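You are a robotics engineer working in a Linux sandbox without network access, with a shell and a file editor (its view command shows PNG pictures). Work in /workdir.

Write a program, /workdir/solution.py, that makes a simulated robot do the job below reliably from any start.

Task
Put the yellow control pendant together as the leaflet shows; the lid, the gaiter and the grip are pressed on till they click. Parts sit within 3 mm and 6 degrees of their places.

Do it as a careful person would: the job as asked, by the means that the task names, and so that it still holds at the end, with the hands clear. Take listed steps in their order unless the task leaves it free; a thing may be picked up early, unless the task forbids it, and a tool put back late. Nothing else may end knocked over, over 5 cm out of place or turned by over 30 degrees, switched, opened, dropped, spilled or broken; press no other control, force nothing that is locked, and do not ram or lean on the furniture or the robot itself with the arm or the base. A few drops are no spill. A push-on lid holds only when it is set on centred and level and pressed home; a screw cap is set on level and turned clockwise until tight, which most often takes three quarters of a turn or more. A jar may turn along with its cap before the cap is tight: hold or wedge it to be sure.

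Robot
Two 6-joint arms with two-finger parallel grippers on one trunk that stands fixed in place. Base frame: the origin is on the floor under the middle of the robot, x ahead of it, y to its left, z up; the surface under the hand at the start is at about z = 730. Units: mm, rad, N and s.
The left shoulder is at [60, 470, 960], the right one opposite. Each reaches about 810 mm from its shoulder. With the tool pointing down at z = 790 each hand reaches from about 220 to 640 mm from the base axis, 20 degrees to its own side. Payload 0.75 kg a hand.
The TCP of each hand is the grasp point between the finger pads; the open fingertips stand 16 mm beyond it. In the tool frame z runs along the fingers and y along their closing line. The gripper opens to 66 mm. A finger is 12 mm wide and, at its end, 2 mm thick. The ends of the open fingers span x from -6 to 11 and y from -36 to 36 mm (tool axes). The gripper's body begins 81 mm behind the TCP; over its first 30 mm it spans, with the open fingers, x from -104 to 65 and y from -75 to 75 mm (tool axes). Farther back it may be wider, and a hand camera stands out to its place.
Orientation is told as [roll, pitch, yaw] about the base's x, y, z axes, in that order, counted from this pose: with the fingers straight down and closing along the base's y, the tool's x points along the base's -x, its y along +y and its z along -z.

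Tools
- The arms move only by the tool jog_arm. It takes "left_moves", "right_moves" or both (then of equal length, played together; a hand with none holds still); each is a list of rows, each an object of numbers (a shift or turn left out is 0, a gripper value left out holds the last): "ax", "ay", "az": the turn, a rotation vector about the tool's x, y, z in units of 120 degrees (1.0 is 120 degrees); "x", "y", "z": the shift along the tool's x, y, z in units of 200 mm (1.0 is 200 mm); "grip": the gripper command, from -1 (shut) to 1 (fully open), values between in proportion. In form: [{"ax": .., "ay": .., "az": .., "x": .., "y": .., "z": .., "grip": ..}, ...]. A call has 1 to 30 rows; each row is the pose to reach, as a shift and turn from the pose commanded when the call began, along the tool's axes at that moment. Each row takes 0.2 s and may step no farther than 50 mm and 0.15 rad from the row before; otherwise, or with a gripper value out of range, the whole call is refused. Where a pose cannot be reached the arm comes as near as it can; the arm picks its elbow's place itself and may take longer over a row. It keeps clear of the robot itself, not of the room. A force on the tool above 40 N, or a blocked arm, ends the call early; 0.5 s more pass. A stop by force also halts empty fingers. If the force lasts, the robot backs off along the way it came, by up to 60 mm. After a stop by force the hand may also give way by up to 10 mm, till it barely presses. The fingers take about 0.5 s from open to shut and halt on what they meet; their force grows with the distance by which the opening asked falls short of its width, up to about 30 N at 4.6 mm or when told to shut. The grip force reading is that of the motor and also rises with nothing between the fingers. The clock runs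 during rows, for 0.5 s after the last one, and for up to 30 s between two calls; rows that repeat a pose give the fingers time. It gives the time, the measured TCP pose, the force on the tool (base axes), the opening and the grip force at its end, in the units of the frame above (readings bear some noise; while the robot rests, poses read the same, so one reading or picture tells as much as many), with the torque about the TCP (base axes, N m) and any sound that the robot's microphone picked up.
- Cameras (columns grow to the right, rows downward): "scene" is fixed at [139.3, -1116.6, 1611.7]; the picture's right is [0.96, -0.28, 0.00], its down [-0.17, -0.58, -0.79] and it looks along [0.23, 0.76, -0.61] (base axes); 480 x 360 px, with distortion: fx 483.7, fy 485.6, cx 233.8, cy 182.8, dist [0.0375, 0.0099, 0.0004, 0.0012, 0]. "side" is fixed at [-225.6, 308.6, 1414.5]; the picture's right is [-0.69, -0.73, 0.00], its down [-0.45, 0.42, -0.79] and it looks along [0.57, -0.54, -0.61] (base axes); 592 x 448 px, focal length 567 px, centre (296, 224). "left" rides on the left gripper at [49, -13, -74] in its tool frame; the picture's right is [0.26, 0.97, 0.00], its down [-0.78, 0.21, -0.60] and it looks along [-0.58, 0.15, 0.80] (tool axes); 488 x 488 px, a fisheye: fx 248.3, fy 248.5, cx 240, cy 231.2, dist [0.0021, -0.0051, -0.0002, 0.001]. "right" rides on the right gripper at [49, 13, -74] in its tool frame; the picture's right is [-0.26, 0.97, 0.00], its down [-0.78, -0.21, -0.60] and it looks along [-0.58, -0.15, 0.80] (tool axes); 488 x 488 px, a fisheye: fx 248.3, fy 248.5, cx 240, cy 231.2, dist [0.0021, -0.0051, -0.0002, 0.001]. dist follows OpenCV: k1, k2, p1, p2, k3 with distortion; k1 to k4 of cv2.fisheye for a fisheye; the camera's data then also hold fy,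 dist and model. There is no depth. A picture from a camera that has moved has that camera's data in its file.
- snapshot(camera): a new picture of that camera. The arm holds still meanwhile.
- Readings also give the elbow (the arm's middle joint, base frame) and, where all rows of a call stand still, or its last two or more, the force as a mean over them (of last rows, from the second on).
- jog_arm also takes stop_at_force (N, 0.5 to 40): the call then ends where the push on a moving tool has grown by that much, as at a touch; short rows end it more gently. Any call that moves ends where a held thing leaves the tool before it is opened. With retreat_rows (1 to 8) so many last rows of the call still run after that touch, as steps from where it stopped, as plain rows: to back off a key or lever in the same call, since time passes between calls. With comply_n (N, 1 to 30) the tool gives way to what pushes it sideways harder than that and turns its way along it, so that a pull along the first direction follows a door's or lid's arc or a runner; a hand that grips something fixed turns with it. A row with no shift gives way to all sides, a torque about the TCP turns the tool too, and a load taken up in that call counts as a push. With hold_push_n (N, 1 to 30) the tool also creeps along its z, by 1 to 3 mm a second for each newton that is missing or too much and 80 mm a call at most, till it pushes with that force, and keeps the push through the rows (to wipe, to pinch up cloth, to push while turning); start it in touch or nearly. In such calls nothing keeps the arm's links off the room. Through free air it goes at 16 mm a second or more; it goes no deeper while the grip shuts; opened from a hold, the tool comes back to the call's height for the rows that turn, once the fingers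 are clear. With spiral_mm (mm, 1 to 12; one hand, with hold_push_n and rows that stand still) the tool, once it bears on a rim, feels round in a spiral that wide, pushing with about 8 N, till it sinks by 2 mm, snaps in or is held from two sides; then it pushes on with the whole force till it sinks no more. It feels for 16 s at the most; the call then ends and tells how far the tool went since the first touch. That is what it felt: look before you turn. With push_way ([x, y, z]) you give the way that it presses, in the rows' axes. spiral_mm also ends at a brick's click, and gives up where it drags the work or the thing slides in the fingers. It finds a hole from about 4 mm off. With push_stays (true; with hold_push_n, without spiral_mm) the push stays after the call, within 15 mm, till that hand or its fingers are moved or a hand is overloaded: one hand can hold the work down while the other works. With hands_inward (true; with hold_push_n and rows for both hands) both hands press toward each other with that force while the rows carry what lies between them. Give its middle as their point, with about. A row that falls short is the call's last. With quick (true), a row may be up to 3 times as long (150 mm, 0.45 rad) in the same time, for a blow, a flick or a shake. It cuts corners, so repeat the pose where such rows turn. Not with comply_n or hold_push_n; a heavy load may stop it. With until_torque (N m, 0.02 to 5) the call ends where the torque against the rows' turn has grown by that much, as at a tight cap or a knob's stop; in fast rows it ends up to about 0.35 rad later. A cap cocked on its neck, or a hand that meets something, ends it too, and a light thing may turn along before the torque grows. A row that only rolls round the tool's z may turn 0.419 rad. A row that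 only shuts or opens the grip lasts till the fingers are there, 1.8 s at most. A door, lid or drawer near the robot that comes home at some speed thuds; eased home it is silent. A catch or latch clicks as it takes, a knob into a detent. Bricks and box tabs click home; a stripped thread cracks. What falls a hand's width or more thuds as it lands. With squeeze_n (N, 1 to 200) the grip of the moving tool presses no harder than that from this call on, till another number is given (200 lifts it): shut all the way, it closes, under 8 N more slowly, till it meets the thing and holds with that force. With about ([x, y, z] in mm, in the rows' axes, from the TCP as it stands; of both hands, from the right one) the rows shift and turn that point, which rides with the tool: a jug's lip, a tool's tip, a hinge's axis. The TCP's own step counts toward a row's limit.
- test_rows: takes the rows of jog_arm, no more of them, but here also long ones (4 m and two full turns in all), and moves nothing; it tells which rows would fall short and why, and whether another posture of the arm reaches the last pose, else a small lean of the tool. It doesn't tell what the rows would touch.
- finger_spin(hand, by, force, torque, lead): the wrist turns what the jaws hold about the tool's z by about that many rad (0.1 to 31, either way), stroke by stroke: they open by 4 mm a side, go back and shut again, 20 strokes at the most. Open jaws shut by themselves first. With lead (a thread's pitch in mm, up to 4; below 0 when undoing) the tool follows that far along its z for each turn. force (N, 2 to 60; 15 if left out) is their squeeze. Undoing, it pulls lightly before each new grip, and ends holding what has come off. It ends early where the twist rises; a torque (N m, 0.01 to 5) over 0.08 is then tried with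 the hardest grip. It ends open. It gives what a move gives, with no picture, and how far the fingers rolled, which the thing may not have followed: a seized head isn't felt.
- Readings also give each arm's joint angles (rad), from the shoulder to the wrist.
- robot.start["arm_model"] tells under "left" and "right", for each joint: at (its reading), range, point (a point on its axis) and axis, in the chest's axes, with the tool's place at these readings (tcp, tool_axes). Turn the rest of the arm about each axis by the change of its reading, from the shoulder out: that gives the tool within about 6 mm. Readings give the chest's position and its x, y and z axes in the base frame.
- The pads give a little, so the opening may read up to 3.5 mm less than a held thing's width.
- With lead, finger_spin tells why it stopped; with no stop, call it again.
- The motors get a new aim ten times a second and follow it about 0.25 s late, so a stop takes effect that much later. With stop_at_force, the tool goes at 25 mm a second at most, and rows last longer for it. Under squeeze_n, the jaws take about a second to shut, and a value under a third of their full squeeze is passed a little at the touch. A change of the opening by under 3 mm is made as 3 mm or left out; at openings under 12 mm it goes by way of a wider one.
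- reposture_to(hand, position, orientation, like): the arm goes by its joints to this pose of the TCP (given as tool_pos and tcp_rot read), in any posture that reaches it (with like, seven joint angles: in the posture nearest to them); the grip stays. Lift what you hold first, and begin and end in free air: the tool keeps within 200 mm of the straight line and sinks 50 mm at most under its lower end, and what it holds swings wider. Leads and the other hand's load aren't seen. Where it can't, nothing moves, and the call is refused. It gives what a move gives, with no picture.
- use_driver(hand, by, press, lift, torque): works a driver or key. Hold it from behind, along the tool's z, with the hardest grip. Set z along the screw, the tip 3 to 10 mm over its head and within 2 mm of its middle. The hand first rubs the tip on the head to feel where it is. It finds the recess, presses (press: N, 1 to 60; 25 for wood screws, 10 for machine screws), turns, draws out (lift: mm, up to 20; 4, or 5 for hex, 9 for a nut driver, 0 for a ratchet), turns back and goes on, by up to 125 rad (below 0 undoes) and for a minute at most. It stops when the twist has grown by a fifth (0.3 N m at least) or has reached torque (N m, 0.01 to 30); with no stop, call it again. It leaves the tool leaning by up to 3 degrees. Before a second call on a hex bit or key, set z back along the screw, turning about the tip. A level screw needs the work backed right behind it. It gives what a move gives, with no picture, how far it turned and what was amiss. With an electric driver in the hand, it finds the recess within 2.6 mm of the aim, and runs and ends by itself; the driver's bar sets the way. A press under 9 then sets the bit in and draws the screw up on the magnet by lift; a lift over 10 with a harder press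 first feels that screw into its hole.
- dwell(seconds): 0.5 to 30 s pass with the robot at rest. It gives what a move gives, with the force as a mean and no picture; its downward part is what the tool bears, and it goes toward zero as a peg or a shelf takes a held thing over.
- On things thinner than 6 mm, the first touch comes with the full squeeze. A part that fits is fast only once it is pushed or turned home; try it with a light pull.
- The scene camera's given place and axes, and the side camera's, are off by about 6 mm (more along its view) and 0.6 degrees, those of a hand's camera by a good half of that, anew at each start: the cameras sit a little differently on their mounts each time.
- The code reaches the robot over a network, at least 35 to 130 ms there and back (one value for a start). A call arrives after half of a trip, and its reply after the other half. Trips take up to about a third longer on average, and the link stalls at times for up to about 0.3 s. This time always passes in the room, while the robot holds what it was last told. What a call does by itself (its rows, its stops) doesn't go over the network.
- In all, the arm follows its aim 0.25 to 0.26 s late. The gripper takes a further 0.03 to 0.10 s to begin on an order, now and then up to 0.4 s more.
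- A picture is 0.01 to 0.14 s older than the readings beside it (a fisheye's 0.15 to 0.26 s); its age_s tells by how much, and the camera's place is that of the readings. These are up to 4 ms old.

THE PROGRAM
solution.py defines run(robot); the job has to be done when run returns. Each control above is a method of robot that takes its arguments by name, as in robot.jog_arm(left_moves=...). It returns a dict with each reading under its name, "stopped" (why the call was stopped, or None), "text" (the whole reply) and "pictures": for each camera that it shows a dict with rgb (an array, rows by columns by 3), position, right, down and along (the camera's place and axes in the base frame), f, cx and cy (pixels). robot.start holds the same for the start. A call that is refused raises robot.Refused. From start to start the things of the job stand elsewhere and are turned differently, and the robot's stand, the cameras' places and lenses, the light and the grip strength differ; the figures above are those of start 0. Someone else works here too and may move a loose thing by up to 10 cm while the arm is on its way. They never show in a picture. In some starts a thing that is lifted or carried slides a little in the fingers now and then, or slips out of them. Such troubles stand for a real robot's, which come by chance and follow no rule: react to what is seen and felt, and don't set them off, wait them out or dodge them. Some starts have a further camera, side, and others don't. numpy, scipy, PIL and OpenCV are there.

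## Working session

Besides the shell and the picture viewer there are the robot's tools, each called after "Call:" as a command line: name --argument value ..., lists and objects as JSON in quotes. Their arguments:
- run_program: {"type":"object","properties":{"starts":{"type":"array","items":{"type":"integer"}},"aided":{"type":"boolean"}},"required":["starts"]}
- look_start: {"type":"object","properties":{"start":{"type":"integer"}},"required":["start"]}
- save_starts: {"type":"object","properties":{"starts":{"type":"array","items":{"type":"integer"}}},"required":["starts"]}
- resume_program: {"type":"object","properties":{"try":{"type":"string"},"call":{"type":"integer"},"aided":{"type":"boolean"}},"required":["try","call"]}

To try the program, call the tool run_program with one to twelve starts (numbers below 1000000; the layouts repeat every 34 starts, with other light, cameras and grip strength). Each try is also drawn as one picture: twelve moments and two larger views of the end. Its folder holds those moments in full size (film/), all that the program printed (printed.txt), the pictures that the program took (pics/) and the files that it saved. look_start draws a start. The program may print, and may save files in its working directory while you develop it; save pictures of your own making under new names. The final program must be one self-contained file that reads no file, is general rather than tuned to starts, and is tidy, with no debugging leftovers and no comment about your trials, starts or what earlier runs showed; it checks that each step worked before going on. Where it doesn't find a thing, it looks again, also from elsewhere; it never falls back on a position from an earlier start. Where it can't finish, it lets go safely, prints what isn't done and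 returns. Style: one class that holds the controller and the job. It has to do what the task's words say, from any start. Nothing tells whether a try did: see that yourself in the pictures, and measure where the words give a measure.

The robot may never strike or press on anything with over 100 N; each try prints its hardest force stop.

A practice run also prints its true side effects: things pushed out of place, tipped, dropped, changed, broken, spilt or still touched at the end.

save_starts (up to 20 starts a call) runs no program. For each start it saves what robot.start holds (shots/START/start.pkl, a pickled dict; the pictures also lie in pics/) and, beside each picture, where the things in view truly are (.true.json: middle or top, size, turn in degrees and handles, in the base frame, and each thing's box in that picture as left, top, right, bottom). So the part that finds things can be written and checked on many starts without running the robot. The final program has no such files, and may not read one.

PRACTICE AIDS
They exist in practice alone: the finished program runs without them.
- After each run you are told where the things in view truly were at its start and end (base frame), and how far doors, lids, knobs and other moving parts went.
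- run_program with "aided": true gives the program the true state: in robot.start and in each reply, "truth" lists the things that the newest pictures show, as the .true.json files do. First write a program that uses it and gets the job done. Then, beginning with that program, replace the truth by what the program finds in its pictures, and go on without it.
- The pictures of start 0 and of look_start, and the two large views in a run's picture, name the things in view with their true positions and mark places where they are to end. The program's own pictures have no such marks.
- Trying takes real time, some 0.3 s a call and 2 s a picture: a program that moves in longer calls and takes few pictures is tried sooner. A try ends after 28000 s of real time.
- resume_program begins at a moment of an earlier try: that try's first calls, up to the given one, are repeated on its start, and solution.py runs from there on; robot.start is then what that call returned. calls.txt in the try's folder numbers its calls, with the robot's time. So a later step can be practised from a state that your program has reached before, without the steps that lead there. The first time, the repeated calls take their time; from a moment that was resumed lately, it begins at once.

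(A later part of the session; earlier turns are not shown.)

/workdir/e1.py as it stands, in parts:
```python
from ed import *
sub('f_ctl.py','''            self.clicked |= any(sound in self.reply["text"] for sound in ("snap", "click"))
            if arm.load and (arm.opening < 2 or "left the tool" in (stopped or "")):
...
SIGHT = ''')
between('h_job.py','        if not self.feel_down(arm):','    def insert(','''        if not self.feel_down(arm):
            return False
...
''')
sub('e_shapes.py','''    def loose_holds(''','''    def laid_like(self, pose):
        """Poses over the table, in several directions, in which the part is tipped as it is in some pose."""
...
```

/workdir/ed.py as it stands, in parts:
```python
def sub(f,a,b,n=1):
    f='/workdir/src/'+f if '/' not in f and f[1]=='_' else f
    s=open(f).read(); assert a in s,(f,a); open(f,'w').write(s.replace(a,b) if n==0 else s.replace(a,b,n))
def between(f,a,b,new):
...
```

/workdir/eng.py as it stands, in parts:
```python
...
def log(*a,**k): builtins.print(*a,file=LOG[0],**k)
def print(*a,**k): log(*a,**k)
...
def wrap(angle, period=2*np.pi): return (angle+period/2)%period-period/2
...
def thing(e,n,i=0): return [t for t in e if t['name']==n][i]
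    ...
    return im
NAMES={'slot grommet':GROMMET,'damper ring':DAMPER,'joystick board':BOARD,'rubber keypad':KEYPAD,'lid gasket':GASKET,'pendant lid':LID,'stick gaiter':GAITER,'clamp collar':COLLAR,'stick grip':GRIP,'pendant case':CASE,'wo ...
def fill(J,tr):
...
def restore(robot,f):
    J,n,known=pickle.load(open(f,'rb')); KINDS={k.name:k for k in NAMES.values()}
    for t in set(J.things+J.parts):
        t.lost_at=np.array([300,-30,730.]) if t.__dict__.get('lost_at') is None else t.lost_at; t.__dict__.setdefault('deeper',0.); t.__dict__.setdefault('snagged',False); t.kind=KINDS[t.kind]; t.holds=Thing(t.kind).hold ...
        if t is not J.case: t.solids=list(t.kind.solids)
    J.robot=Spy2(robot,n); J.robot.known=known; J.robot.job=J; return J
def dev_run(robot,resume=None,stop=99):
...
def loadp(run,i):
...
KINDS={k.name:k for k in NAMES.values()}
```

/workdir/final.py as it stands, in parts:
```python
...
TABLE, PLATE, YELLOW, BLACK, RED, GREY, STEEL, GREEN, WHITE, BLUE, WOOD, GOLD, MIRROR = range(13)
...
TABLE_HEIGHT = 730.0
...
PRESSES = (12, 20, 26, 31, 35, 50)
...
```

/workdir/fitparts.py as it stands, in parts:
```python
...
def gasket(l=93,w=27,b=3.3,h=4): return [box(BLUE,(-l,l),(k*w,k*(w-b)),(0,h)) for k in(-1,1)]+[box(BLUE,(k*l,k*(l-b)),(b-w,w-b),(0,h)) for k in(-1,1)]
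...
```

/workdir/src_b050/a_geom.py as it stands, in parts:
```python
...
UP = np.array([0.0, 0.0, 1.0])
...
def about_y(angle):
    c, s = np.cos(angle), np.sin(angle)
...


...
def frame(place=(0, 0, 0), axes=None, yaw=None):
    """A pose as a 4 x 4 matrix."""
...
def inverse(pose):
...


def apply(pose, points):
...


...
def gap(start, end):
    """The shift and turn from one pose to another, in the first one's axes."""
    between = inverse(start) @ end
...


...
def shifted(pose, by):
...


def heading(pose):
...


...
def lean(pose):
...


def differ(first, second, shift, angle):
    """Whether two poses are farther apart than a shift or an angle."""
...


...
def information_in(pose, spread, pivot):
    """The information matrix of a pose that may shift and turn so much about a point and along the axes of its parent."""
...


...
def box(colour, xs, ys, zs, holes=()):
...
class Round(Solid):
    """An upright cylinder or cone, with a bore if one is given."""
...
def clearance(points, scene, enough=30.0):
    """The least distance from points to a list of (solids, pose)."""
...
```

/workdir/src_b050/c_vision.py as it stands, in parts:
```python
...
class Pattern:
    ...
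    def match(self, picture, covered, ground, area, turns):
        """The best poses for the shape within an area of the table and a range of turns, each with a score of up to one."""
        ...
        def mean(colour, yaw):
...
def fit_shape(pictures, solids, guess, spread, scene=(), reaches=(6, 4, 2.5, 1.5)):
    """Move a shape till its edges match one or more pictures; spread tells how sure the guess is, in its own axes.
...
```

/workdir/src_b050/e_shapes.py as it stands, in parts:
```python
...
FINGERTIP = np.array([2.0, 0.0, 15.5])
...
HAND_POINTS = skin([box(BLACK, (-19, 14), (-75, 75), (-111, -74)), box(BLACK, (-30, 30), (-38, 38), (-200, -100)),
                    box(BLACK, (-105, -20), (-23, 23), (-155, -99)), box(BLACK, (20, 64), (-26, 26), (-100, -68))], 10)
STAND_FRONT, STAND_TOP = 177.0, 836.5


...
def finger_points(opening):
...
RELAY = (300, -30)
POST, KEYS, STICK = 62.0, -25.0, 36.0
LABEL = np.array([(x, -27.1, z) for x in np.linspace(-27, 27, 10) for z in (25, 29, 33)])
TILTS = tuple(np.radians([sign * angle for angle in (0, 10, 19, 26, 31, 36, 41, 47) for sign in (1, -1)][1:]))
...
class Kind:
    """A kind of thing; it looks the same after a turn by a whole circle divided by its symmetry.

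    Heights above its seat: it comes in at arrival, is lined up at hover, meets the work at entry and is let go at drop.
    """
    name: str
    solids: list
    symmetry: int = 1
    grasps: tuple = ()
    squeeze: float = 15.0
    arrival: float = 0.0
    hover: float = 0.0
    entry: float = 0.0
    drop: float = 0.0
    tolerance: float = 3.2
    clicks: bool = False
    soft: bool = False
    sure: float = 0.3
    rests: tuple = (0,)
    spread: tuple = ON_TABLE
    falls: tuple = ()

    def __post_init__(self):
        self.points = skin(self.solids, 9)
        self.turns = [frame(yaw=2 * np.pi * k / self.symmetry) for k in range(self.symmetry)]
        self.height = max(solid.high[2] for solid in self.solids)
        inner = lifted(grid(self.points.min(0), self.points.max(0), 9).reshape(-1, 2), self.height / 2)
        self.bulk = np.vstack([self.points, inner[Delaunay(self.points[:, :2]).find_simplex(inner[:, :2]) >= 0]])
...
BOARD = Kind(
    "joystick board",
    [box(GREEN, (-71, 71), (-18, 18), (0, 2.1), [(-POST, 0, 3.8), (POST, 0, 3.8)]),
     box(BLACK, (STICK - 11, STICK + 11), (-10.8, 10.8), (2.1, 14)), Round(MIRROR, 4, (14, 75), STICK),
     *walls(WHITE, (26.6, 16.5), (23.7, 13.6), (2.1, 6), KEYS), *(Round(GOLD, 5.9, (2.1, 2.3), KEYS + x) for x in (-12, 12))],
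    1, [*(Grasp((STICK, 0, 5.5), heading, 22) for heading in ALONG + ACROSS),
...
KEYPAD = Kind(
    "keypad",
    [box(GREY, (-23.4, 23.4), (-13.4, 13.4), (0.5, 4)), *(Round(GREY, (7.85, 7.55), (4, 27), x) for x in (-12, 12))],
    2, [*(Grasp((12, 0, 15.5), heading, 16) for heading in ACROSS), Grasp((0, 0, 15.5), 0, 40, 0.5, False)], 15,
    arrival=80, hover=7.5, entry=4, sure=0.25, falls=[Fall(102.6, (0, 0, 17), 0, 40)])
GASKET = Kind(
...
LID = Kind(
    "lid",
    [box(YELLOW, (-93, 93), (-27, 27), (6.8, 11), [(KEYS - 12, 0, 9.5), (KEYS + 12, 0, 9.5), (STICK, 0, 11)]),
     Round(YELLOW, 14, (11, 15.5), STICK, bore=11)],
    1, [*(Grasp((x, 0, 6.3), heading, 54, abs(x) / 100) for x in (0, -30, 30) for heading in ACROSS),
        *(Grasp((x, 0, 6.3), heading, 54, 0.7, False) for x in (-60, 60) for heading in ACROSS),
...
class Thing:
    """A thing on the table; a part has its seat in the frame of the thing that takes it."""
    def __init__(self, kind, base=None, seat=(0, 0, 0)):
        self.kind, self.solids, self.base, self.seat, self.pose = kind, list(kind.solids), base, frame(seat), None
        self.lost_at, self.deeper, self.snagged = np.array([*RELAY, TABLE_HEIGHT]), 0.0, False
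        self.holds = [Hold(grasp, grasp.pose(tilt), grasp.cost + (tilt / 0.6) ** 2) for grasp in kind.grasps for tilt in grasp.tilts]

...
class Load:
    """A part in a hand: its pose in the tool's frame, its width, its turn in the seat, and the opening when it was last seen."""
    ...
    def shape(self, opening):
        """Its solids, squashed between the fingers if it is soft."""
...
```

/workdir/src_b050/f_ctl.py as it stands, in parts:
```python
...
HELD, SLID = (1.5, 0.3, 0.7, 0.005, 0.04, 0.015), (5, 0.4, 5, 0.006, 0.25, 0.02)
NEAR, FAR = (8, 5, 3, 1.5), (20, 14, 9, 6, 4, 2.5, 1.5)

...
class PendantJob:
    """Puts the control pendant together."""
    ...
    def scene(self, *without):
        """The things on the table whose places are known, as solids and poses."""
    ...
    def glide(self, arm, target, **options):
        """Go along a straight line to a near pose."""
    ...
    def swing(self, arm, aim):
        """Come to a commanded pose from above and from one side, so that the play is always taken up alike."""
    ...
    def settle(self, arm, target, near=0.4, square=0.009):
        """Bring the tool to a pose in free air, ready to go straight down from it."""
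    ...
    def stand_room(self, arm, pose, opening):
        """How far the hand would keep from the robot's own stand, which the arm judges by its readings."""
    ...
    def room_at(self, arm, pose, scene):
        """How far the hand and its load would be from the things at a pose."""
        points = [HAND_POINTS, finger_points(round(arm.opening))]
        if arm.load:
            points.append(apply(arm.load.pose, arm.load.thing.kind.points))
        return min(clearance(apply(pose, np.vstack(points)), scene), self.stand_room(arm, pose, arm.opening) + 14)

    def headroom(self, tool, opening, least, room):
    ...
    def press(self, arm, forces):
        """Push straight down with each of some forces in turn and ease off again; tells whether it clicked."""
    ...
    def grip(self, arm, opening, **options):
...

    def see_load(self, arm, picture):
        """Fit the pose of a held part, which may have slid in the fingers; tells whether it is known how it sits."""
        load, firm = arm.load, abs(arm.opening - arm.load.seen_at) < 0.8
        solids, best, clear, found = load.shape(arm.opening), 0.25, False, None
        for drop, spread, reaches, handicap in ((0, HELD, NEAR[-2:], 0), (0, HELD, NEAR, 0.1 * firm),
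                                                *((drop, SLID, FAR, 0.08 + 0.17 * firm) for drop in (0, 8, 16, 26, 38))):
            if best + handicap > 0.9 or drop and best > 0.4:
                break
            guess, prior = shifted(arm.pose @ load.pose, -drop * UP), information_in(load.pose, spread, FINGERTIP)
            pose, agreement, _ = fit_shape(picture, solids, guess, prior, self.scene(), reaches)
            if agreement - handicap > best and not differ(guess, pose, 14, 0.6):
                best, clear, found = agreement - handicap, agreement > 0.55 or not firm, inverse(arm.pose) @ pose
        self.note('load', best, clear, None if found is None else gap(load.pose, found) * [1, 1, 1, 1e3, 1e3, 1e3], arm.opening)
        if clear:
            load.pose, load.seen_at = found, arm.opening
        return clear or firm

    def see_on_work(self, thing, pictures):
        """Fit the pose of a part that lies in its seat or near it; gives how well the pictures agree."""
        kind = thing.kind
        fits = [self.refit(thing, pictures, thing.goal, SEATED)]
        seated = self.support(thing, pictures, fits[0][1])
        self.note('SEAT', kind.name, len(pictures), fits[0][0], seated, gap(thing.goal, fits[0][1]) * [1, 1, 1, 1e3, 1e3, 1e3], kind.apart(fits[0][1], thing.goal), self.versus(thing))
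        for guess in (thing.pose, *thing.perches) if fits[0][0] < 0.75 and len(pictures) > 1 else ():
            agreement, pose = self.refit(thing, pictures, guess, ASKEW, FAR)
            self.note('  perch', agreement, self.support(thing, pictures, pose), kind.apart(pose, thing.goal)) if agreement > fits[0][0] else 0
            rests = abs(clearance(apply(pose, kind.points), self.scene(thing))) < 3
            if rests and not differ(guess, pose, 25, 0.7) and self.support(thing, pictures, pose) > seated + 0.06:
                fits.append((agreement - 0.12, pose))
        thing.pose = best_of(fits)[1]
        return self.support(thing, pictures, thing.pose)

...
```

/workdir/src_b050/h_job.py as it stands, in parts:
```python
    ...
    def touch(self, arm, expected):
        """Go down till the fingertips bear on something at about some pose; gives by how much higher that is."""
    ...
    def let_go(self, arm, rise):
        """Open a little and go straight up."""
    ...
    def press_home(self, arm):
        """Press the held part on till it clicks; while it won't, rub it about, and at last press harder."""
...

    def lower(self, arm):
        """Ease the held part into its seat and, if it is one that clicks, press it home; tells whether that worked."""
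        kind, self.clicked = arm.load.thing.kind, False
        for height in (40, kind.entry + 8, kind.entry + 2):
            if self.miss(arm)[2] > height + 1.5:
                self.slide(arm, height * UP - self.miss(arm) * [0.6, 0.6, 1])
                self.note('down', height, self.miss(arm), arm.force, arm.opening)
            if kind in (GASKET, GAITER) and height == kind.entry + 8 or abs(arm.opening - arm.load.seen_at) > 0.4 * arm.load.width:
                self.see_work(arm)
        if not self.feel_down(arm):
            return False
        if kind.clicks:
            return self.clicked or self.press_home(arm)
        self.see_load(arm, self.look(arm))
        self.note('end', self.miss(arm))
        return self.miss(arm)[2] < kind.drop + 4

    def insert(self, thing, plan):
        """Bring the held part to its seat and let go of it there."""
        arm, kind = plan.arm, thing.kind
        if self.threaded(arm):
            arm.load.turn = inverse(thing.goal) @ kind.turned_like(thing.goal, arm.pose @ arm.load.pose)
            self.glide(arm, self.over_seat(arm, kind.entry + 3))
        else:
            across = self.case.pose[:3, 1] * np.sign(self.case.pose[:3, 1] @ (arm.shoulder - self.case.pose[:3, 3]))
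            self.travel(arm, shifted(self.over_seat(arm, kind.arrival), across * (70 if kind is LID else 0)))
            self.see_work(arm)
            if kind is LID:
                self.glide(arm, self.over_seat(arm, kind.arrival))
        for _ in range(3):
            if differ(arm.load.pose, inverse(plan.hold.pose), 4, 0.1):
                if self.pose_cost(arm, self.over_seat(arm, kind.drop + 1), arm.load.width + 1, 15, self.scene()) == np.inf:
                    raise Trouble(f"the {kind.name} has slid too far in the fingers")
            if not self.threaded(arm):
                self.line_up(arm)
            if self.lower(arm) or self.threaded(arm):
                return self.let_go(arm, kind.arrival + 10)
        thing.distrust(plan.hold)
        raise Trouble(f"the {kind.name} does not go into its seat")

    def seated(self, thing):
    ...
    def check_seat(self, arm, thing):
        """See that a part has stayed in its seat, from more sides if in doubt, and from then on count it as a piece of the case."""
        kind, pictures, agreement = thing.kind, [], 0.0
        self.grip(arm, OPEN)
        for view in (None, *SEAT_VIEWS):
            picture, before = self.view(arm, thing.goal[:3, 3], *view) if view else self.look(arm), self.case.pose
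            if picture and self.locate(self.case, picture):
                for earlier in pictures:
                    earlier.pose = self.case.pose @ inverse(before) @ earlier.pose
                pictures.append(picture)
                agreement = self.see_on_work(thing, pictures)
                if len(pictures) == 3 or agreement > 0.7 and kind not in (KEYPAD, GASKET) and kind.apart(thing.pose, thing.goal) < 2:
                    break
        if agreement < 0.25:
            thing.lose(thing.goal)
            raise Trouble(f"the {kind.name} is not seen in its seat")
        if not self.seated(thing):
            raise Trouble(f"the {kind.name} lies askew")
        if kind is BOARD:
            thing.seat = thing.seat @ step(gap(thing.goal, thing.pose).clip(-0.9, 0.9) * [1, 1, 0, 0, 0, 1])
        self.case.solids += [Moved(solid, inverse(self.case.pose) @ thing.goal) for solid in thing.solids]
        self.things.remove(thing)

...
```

```bash
cd /workdir && cat > t52.py <<'E'
from eng import *
import sys
def seqs(kind):
    for f in sorted(glob.glob('runs/0[45]*/log.txt')):
        if f[5:8] in('044','045','046','048','052'): continue
        part=None; S=[]
        for l in open(f):
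            m=re.match(r'===== (\d+) (.+) cpu',l)
            if m: part=m.group(2)
            if part!=kind: continue
            m=re.match(r'   pic (\d+)',l)
            if m: pic=int(m.group(1))
            if '] closed' in l: S.append([])
            if '] load' in l and S: S[-1].append(pic)
        for s in S:
            if s: yield f.split('/')[1],s
class A: pass
def scene_of(D):
    sc=[(KINDS[n].solids,q) for n,q in D['things'] if q is not None]+[(KINDS[n].solids,q) for n,q in D['placed']]
    return sc
def errs(D,T,name):
    t=[u for u in D['truth'] if NAMES[u['name']].name==name][0]; c=[u for u in D['truth'] if u['name']=='pendant case'][0]
    C=[q for n,q in D['things'] if n=='case'][0]
    yaw=wrap(np.degrees(heading(T)-heading(C))-(t['yaw']-c['yaw']),180)
    return yaw,apply(T,[0,0,14])[2]-t['centre'][2]
def see(load,D,sc,tries,thr):
    firm=abs(D['opening']-load.seen_at)<.8; best,clear,found=.25,False,None
    for spread,reaches,h in tries(firm,load.pose):
        if best+h>.9: break
        guess=D['tool']@load.pose
        pose,a,_=fit_shape(D['pic'],KEYPAD.solids,guess,spread,sc,reaches)
        if a-h>best and not differ(guess,pose,14,.6): best,clear,found=a-h,a>thr or not firm,inverse(D['tool'])@pose
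    if clear: load.pose,load.seen_at=found,D['opening']
    return best
def spun(pose,spread,s):
    cov=np.linalg.inv(information_in(pose,spread,FINGERTIP)); c=apply(inverse(pose),FINGERTIP); v=np.r_[np.cross(UP,-c),UP]*s
    return np.linalg.inv(cov+np.outer(v,v))
old=lambda firm,p:[(information_in(p,HELD,FINGERTIP),NEAR[-2:],0),(information_in(p,HELD,FINGERTIP),NEAR,.1*firm),(information_in(p,SLID,FINGERTIP),FAR,.08+.17*firm)]
def new(s,h): return lambda firm,p:[(information_in(p,HELD,FINGERTIP),NEAR[-2:],0),(spun(p,HELD,s),NEAR,h*firm),(spun(p,SLID,s),FAR,.08+.17*firm)]
V={'old':(old,.55),'s.08':(new(.08,.1),.55),'s.08/.45':(new(.08,.1),.45),'h.05/.45':(new(.08,.05),.45)}
if __name__=='__main__':
  R={k:[] for k in V}
  for n,(run,pics) in enumerate(seqs('keypad')):
    if n%2!=int(sys.argv[1]): continue
    Ds=[loadp(run,i) for i in pics[:3]]; row=[]
    for k,(tries,thr) in V.items():
        load=A(); load.pose=Ds[0]['load'][1]; load.seen_at=0
        for D in Ds: b=see(load,D,scene_of(D),tries,thr)
        e=errs(D,D['tool']@load.pose,'keypad'); R[k].append(e); row.append('%.1f/%.1f(%.2f)'%(*e,b))
    if max(abs(R[k][-1][0]) for k in V)>2 or max(abs(R[k][-1][1]) for k in V)>2: print(run,pics[:3],*row,flush=True)
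  for k in V: print(k,len(R[k]),np.sqrt(np.mean(np.square(R[k]),0)))
E
(timeout 560 python t52.py 0 > o0.txt 2>&1 & timeout 560 python t52.py 1 > o1.txt 2>&1; wait); cat o0.txt o1.txt
```

```text
043_start213 [71, 72] -1.8/10.8(0.25) -1.8/10.8(0.25) -1.8/10.8(0.25) -1.8/10.8(0.25)
047_start204 [72, 73, 74] -0.5/-0.5(0.51) -0.2/-2.4(0.53) -0.2/-2.4(0.53) -0.2/-2.4(0.58)
047_start216 [60, 61, 62] -0.3/3.1(0.42) -0.3/3.3(0.42) -0.3/3.3(0.42) -0.3/3.3(0.42)
047_start219 [63, 64, 65] -0.2/-2.6(0.45) -0.0/-2.6(0.34) -0.0/-2.6(0.34) -0.0/-2.6(0.39)
047_start221 [65, 66, 67] 0.9/-3.3(0.38) 0.4/-3.3(0.38) 0.4/-3.3(0.38) 0.4/-3.3(0.38)
047_start224 [66, 67, 68] 0.9/-3.1(0.34) 0.9/-3.1(0.34) 0.9/-3.1(0.34) 0.9/-3.1(0.34)
047_start237 [64, 65, 66] 0.0/-2.4(0.25) 0.0/-2.4(0.25) 0.0/-2.4(0.25) 0.0/-2.4(0.25)
049_start242 [100, 101, 102] 6.5/3.3(0.26) 1.4/2.0(0.44) 1.4/2.0(0.44) 1.4/2.0(0.44)
049_start245 [83, 84, 85] -1.0/2.6(0.69) -1.0/2.6(0.69) -1.0/2.4(0.68) -1.0/2.4(0.68)
051_start252 [66, 67, 68] 2.0/-0.6(0.25) 2.0/-0.6(0.25) 2.0/-0.6(0.25) 2.0/-0.6(0.25)
051_start256 [61, 62, 63] -0.9/-3.1(0.26) -0.6/-3.0(0.28) -0.6/-3.0(0.28) -0.6/-3.0(0.28)
051_start258 [65, 66, 67] -0.4/-2.0(0.58) -0.4/-2.0(0.58) -0.4/-2.0(0.58) -0.4/-2.0(0.58)
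051_start259 [68, 69, 70] -0.1/-2.1(0.27) -0.1/-2.1(0.27) 0.1/-1.6(0.30) 0.1/-1.6(0.30)
old 25 [1.55 2.86]
s.08 25 [0.91 2.84]
s.08/.45 25 [0.82 2.81]
h.05/.45 25 [0.82 2.82]
040_start158 [71, 72, 73] 4.2/-4.0(0.25) 0.4/-4.6(0.28) 0.4/-4.6(0.28) 0.4/-4.6(0.28)
047_start206 [71, 72, 73] 0.9/-2.7(0.25) 0.9/-2.4(0.25) 0.9/-2.4(0.25) 0.9/-2.4(0.25)
049_start239 [100, 101, 102] -0.4/2.9(0.50) -0.4/2.9(0.51) -0.7/2.3(0.55) -0.7/2.3(0.55)
049_start242 [94, 95] -4.8/-1.9(0.52) -4.8/-1.9(0.52) -3.2/-2.1(0.52) -3.2/-2.1(0.52)
049_start245 [77, 78] -0.1/-1.8(0.59) 0.6/-2.1(0.51) 0.4/-2.4(0.51) 0.4/-2.4(0.51)
051_start253 [68, 69, 70] -1.0/2.8(0.37) -1.0/2.8(0.37) -1.0/2.8(0.37) -1.0/2.8(0.37)
051_start255 [65, 66, 67] 5.6/-2.7(0.34) 5.5/-2.7(0.33) 5.5/-2.7(0.33) 5.5/-2.7(0.33)
051_start257 [73, 74, 75] 0.2/-2.1(0.25) 0.2/-2.1(0.25) 0.2/-2.1(0.25) 0.2/-2.1(0.25)
old 24 [1.83 1.74]
s.08 24 [1.68 1.83]
s.08/.45 24 [1.55 1.79]
h.05/.45 24 [1.54 1.81]
```

```bash
cd /workdir && cat t34.py; grep -H "SEAT keypad 3" runs/0[3-5]*/log.txt | sed -E 's/runs\///; s/\/log.txt:\[[0-9.]*\] SEAT keypad 3//; s/\[[^]]*\] [0-9.]+ TRUE//; s/ +/ /g; s/ at .*//' | awk '$NF>1'; grep -h "SEAT keypad 3" runs/04[3-9]*/log.txt runs/05*/log.txt | awk '{print $6}' | sort -n | tr '\n' ' '
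```

```text
# replay seat checks from logs: t34.py run:part ...
from eng import *
import sys,re
class R:
    start={}; Refused=Exception
for a in sys.argv[1:]:
    run,k=a.split(':'); d=sorted(glob.glob(f'runs/{run}*'))[-1]; L=open(d+'/log.txt').read().splitlines()
    J=restore(R(),f'{d}/ck_{k}.pkl'); th=J.parts[int(k)]; J.robot.known={}
    i0=[i for i,l in enumerate(L) if l.startswith('===== %s '%k)][0]; i1=min([i for i,l in enumerate(L) if l.startswith('=====') and i>i0]+[len(L)])
    groups=[]; pic=None; recent=[]
    for l in L[i0:i1]:
        m=re.match(r'   pic (\d+)',l)
        if m: pic=int(m[1]); recent.append(pic)
        m=re.search(r'SEAT \D+ (\d) .*(TRUE.*) at',l)
        if m:
            if m[1]=='1': groups.append([None,None])
            groups[-1]=[recent[-int(m[1]):],m[2]]
    for ids,true in groups:
        pics=[]; print(a,ids,true)
        for i in ids:
            D=loadp(run,i); p=D['pic']; 
            if not pics: J.case.pose=[T for n,T in D['things'] if n=='case'][0]
            before=J.case.pose; J.note=lambda *x:None
            if J.locate(J.case,p):
                for e in pics: e.pose=J.case.pose@inverse(before)@e.pose
                pics.append(p); 
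        th.pose=th.goal; out=[]; J.note=lambda *x:out.append(' '.join('%.2f'%v for v in x if isinstance(v,float)))
        ag=J.see_on_work(th,pics); print('    ','|'.join(out),'=> %.2f apart %.1f'%(ag,th.kind.apart(th.pose,th.goal)))
043_start215 0.21 0.458 [-1.8 1.3 2.3] yaw 0 tilt 5
051_start255 0.405 0.415 [ 0.3 -1.7 2.5] yaw -3 tilt 10
0.202 0.239 0.406 0.415 0.458 0.473 0.496 0.511 0.555 0.65 0.668 0.68 0.695 0.698 0.7 0.7 0.704 0.717 0.718 0.726 0.727 0.731 0.731 0.732 0.754 0.758 0.758 0.761 0.762 0.762 0.762 0.769 0.77 0.775 0.779 0.79 0.792 0.808 
```

```bash
cd /workdir && L=$(for d in runs/03[3-9]* runs/04[0379]* runs/051*; do [ -f $d/ck_5.pkl ] && grep -q "SEAT keypad" $d/log.txt && echo "$(basename $d):5"; done); echo $L | wc -w; A=$(echo $L | tr ' ' '\n' | awk 'NR%2'); B=$(echo $L | tr ' ' '\n' | awk 'NR%2==0'); (timeout 570 python t34.py $A > o0.txt 2>&1 & timeout 570 python t34.py $B > o1.txt 2>&1; wait); cat o0.txt o1.txt | paste - - | sed -E 's/_start/:/; s/:5 / /; s/TRUE//; s/ +/ /g' | awk '{print $(NF-2), $0}' | sort -n | cut -c1-150 | head -16; cat o0.txt o1.txt | grep -o "=> [0-9.]*" | cut -c4- | sort -n | tr '\n' ' '
```

```text
63
0.48 033:113 [77] [-1.7 0.6 2.3] yaw 0 tilt 5	 0.48 0.48 0.73 => 0.48 apart 0.7
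0.48 051:255 [69, 70, 71] [ 0.3 -1.7 2.5] yaw -3 tilt 10	 0.47 0.48 1.28|0.55 0.57 4.18|0.55 0.58 4.24 => 0.48 apart 1.3
0.49 043:215 [74, 75, 76] [-1.8 1.3 2.3] yaw 0 tilt 5	 0.49 0.49 0.71 => 0.49 apart 0.7
0.55 038:130 [70] [-0.4 0.1 0.3] yaw -1 tilt 0	 0.56 0.55 0.31 => 0.55 apart 0.3
0.62 040:154 [84, 85, 86] [ 0.3 -1.2 0.3] yaw 0 tilt 0	 0.63 0.62 1.43 => 0.62 apart 1.4
0.62 043:213 [82, 83, 84] [ 1.5 -1.6 0.3] yaw 1 tilt 0	 0.62 0.62 1.68 => 0.62 apart 1.7
0.63 038:132 [70, 71, 72] [ 0.6 -1. 0.3] yaw 0 tilt 0	 0.65 0.63 1.72 => 0.63 apart 1.7
0.63 039:153 [64, 65] [0.1 1.7 0.3] yaw 0 tilt 0	 0.65 0.63 1.67 => 0.63 apart 1.7
0.65 047:218 [77, 78, 79] [ 0.7 -0.2 0.5] yaw -1 tilt 0	 0.66 0.65 1.34 => 0.65 apart 1.3
0.65 049:241 [78, 79, 80] [ 0.7 -0.9 0.5] yaw 0 tilt 0	 0.70 0.65 1.38 => 0.65 apart 1.4
0.66 033:112 [69, 70, 71] [0.9 0.2 0.3] yaw -1 tilt 0	 0.70 0.66 1.57 => 0.66 apart 1.6
0.66 051:250 [72, 73, 74] [ 0.8 -1. 0.5] yaw 0 tilt 0	 0.71 0.66 1.25 => 0.66 apart 1.3
0.67 047:216 [69, 70, 71] [ 0.5 -0.5 0.5] yaw 0 tilt 0	 0.66 0.67 1.47 => 0.67 apart 1.5
0.69 039:135 [85, 86, 87] [ 0.3 -0.3 0.3] yaw 0 tilt 0	 0.69 0.69 1.20|0.71 0.70 1.41 => 0.69 apart 1.2
0.69 049:239 [111, 112, 113] [1.5 0.2 0.5] yaw 0 tilt 0	 0.71 0.69 2.43|0.72 0.69 2.82 => 0.69 apart 2.4
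0.69 051:256 [66, 67, 68] [ 1.3 -1.2 0.5] yaw 0 tilt 0	 0.69 0.69 1.79 => 0.69 apart 1.8
0.48 0.48 0.49 0.55 0.62 0.62 0.63 0.63 0.65 0.65 0.66 0.66 0.67 0.69 0.69 0.69 0.70 0.70 0.70 0.71 0.72 0.72 0.72 0.72 0.72 0.72 0.72 0.73 0.73 0.73 0.73 0.73 0.74 0.74 0.74 0.74 0.74 0.75 0.75 0.75 0.75 0.75 0.75 0.75 0.76 0.76 0.76 0.76 0.76 0.77 0.77 0.77 0.77 0.77 0.77 0.78 0.78 0.78 0.78 0.78 0.78 0.78 0.79 0.79 0.81 0.81 0.82 0.89 
```

```bash
cd /workdir && cat ed.py && python - <<'E'
from ed import *
sub('f_ctl.py','''        """How far the hand and its load would be from the things at a pose."""
        points = [HAND_POINTS, finger_points(round(arm.opening))]
        if arm.load:
            points.append(apply(arm.load.pose, arm.load.thing.kind.points))
        return min(clearance(apply(pose, np.vstack(points)), scene), self.stand_room(arm, pose, arm.opening) + 14)
''','''        """How far the hand and its load would be from the things and the stand at a pose."""
        points = [HAND_POINTS, finger_points(round(arm.opening))]
        if arm.load:
            points.append(apply(arm.load.pose, arm.load.thing.kind.points))
        points = apply(pose, np.vstack(points))
        return min(clearance(points, scene), clearance(points, STAND) + 5, self.stand_room(arm, pose, arm.opening) + 14)
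''')
sub('e_shapes.py','''STAND_FRONT, STAND_TOP = 177.0, 836.5
''','''# The robot's own stand, and how far ahead of it the arm keeps the hand.
STAND_FRONT, STAND_TOP = 177.0, 836.5
STAND = [([box(BLACK, (-150, 152), (-600, 600), (0, STAND_TOP))], frame())]
''')
between('f_ctl.py','    def see_load(','    def see_on_work(','''    def see_load(self, arm, picture):
        """Fit the pose of a held part, which may have slid or swung in the fingers; tells whether it still sits well."""
        load, kind, firm = arm.load, arm.load.thing.kind, abs(arm.opening - arm.load.seen_at) < 0.8
        held, spin = arm.pose @ load.pose, SPIN * (kind is KEYPAD)
        moved = [shifted(held, -drop * UP) for drop in (8, 16, 26, 38)]
        if kind in (BOARD, LID):
            moved += [arm.pose @ frame(FINGERTIP, about_y(angle)) @ frame(-FINGERTIP) @ load.pose for angle in SWINGS]
        solids, best, clear, found = load.shape(arm.opening), 0.25, False, None
        for guess, spread, reaches, handicap in ((held, HELD, NEAR[-2:], 0), (held, HELD + spin, NEAR, 0.1 * firm),
                                                 *((guess, SLID + spin, FAR, 0.08 + 0.17 * firm) for guess in (held, *moved))):
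            if best + handicap > 0.9 or guess is not held and best > 0.4:
                break
            pose, agreement, _ = fit_shape(picture, solids, guess, information_in(load.pose, spread, FINGERTIP), self.scene(), reaches)
            if agreement - handicap > best and not differ(guess, pose, 14, 0.6):
                best, clear, found = agreement - handicap, agreement > 0.55 or not firm, inverse(arm.pose) @ pose
        self.note('load', best, clear, None if found is None else gap(load.pose, found) * [1, 1, 1, 1e3, 1e3, 1e3], arm.opening)
        if not clear:
            return firm and (found is not None or kind is not LID)
        load.pose, load.seen_at = found, arm.opening
        return not differ(held, arm.pose @ found, np.inf, 0.3)

''')
sub('f_ctl.py','''NEAR, FAR = (8''','''# A part that is held by a round key may also spin, and a long one may swing.
SPIN, SWINGS = np.array([0, 0, 0, 0.015, 0, 0.07]), (0.35, -0.35, 0.7, -0.7)
NEAR, FAR = (8''')
E
sed -n '/^def clearance/,/^$/p' src/*.py; sed -n '/^def differ/,/^$/p' src/a_geom.py
cat > t53.py <<'E'
from t52 import *
def job(D):
    J=PendantJob.__new__(PendantJob); sc=scene_of(D); J.scene=lambda *a:sc; return J
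class Arm2: pass
def replay(D,load):
    a=Arm2(); a.load=load; a.pose=D['tool']; a.opening=D['opening']; return job(D).see_load(a,D['pic'])
if sys.argv[1]=='lid':
  for run,i,w in (('051_start253',105,54),('040_start158',94,28),('047_start221',125,54),('047_start221',137,54),('049_start239',135,54),('051_start260',85,54)):
    D=loadp(run,i); load=Load(Thing(LID),D['load'][1],w,frame(),D['opening']); t=[u for u in D['truth'] if u['name']=='pendant lid'][0]
    ok=replay(D,load); print(run,i,ok,'tilt',np.degrees(lean(D['tool']@load.pose)).round(),t['tilt'],D['opening'])
else:
  R=[]; PendantJob.note=lambda *a:None
  for n,(run,pics) in enumerate(seqs('keypad')):
    Ds=[loadp(run,i) for i in pics[:3]]; load=Load(Thing(KEYPAD),Ds[0]['load'][1],16,frame())
    for D in Ds: replay(D,load)
    e=errs(D,D['tool']@load.pose,'keypad'); R.append(e)
    if abs(e[0])>1.8: print(run,pics[:3],np.round(e,1))
  print(len(R),np.sqrt(np.mean(np.square(R),0)))
E
(timeout 560 python t53.py lid > o0.txt 2>&1 & timeout 560 python t53.py key > o1.txt 2>&1; wait); cat o0.txt o1.txt
```

```text
def sub(f,a,b,n=1):
    f='/workdir/src/'+f if '/' not in f and f[1]=='_' else f
    s=open(f).read(); assert a in s,(f,a); open(f,'w').write(s.replace(a,b) if n==0 else s.replace(a,b,n))
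def between(f,a,b,new):
    f='/workdir/src/'+f; s=open(f).read(); i=s.index(a); j=s.index(b,i) if b else len(s); open(f,'w').write(s[:i]+new+s[j:])
def clearance(points, scene, enough=30.0):
    """The least distance from points to a list of (solids, pose)."""
    least = enough
    for solids, pose in scene:
        local = apply(inverse(pose), points)
        low, high = np.min([s.low for s in solids], 0), np.max([s.high for s in solids], 0)
        local = local[np.all((local > low - least) & (local < high + least), 1)]
        if len(local):
            least = min(least, *(solid.distance(local).min() for solid in solids))
    return least

def differ(first, second, shift, angle):
    """Whether two poses are farther apart than a shift or an angle."""
    change = gap(first, second)
    return norm(change[:3]) > shift or norm(change[3:]) > angle

[0] load 0.539 True [  10.75    0.5   -15.18    2.98 -684.99  -22.4 ] 53.3
051_start253 105 False tilt 39.0 39 53.3
[0] load 0.25 False None 24.4
040_start158 94 False tilt 0.0 7 24.4
[0] load 0.282 False [   1.03   -1.06   11.93    4.67 -163.86   12.99] 50.0
047_start221 125 True tilt 1.0 12 50.0
[0] load 0.25 False None 50.4
047_start221 137 False tilt 1.0 12 50.4
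[0] load 0.25 False None 24.3
049_start239 135 False tilt 0.0 10 24.3
[0] load 0.25 False None 24.1
051_start260 85 False tilt 0.0 8 24.1
043_start213 [71, 72] [-1.8 10.8]
043_start213 [78, 79, 80] [ 2. -0.]
049_start242 [94, 95] [-4.8 -1.9]
049_start242 [100, 101, 102] [2.  2.1]
051_start252 [66, 67, 68] [ 2.  -0.6]
051_start255 [65, 66, 67] [ 5.7 -2.4]
49 [1.34 2.44]
```

```bash
cd /workdir && python - <<'E'
from ed import *
sub('h_job.py','''    def lower(self, arm):
        """Ease the held part into its seat and, if it is one that clicks, press it home; tells whether that worked."""
''','''    def press_lid(self, arm):
        """Let go of the lid and press it home from above, since fingers that hold its rim would bear on the gasket."""
        rise = LID_FACE - apply(inverse(arm.load.pose), finger_points(round(arm.opening)))[:, 2].min()
        on_top = shifted(arm.pose, rise * UP)
        self.let_go(arm, rise + 9)
        self.grip(arm, 38)
        self.settle(arm, shifted(on_top, 5 * UP), near=2, square=0.03)
        self.touch(arm, on_top)
        self.press(arm, PRESSES)
        self.glide(arm, shifted(on_top, LID.arrival * UP))

    def lower(self, arm):
        """Ease the held part into its seat, and press it home if it is the gaiter or the grip; tells whether that worked."""
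''')
sub('h_job.py','''            return self.clicked or self.press_home(arm)
''','''            return self.clicked or kind is LID or self.press_home(arm)
''')
sub('h_job.py','''                return self.let_go(arm, kind.arrival + 10)
''','''                return self.press_lid(arm) if kind is LID and not self.clicked else self.let_go(arm, kind.arrival + 10)
''')
sub('h_job.py','''        if not self.seated(thing):
            raise''','''        if not self.seated(thing) or agreement < thing.proof:
            thing.proof -= 0.1
            raise''')
sub('e_shapes.py','''    Heights above its seat: it comes in at arrival, is lined up at hover, meets the work at entry and is let go at drop.
''','''    Heights above its seat: it comes in at arrival, is lined up at hover, meets the work at entry and is let go at drop.
    Pictures must agree by sure for it to count as found, and by proof for it to count as seated.
''')
sub('e_shapes.py','''    sure: float = 0.3
''','''    sure: float = 0.3
    proof: float = 0.0
''')
sub('e_shapes.py','''entry=4, sure=0.25, falls''','''entry=4, sure=0.25, proof=0.55, falls''')
sub('e_shapes.py','''        self.lost_at, self.deeper, self.snagged = np.array([*RELAY, TABLE_HEIGHT]), 0.0, False
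''','''        self.lost_at, self.deeper, self.snagged, self.proof = np.array([*RELAY, TABLE_HEIGHT]), 0.0, False, kind.proof
''')
sub('e_shapes.py','''POST, KEYS, STICK = 62.0, -25.0, 36.0
''','''POST, KEYS, STICK, LID_FACE = 62.0, -25.0, 36.0, 11.0
''')
sub('e_shapes.py','''(-27, 27), (6.8, 11), [''','''(-27, 27), (6.8, LID_FACE), [''')
sub('e_shapes.py','''Round(YELLOW, 14, (11, 15.5), STICK''','''Round(YELLOW, 14, (LID_FACE, 15.5), STICK''')
sub('eng.py',"t.__dict__.setdefault('deeper',0.);","t.__dict__.setdefault('deeper',0.); t.__dict__.setdefault('proof',KINDS[t.kind].proof);")
E
python build.py; cat > solution.py <<'E'
import sys; sys.path.insert(0,'/workdir')
from eng import *
def run(robot):
    KEYPAD.proof=0.84
    dev_run(robot)
E
```

```text
unused arg outer_edges eye
2021 lines; >130: 19 >140: []
```

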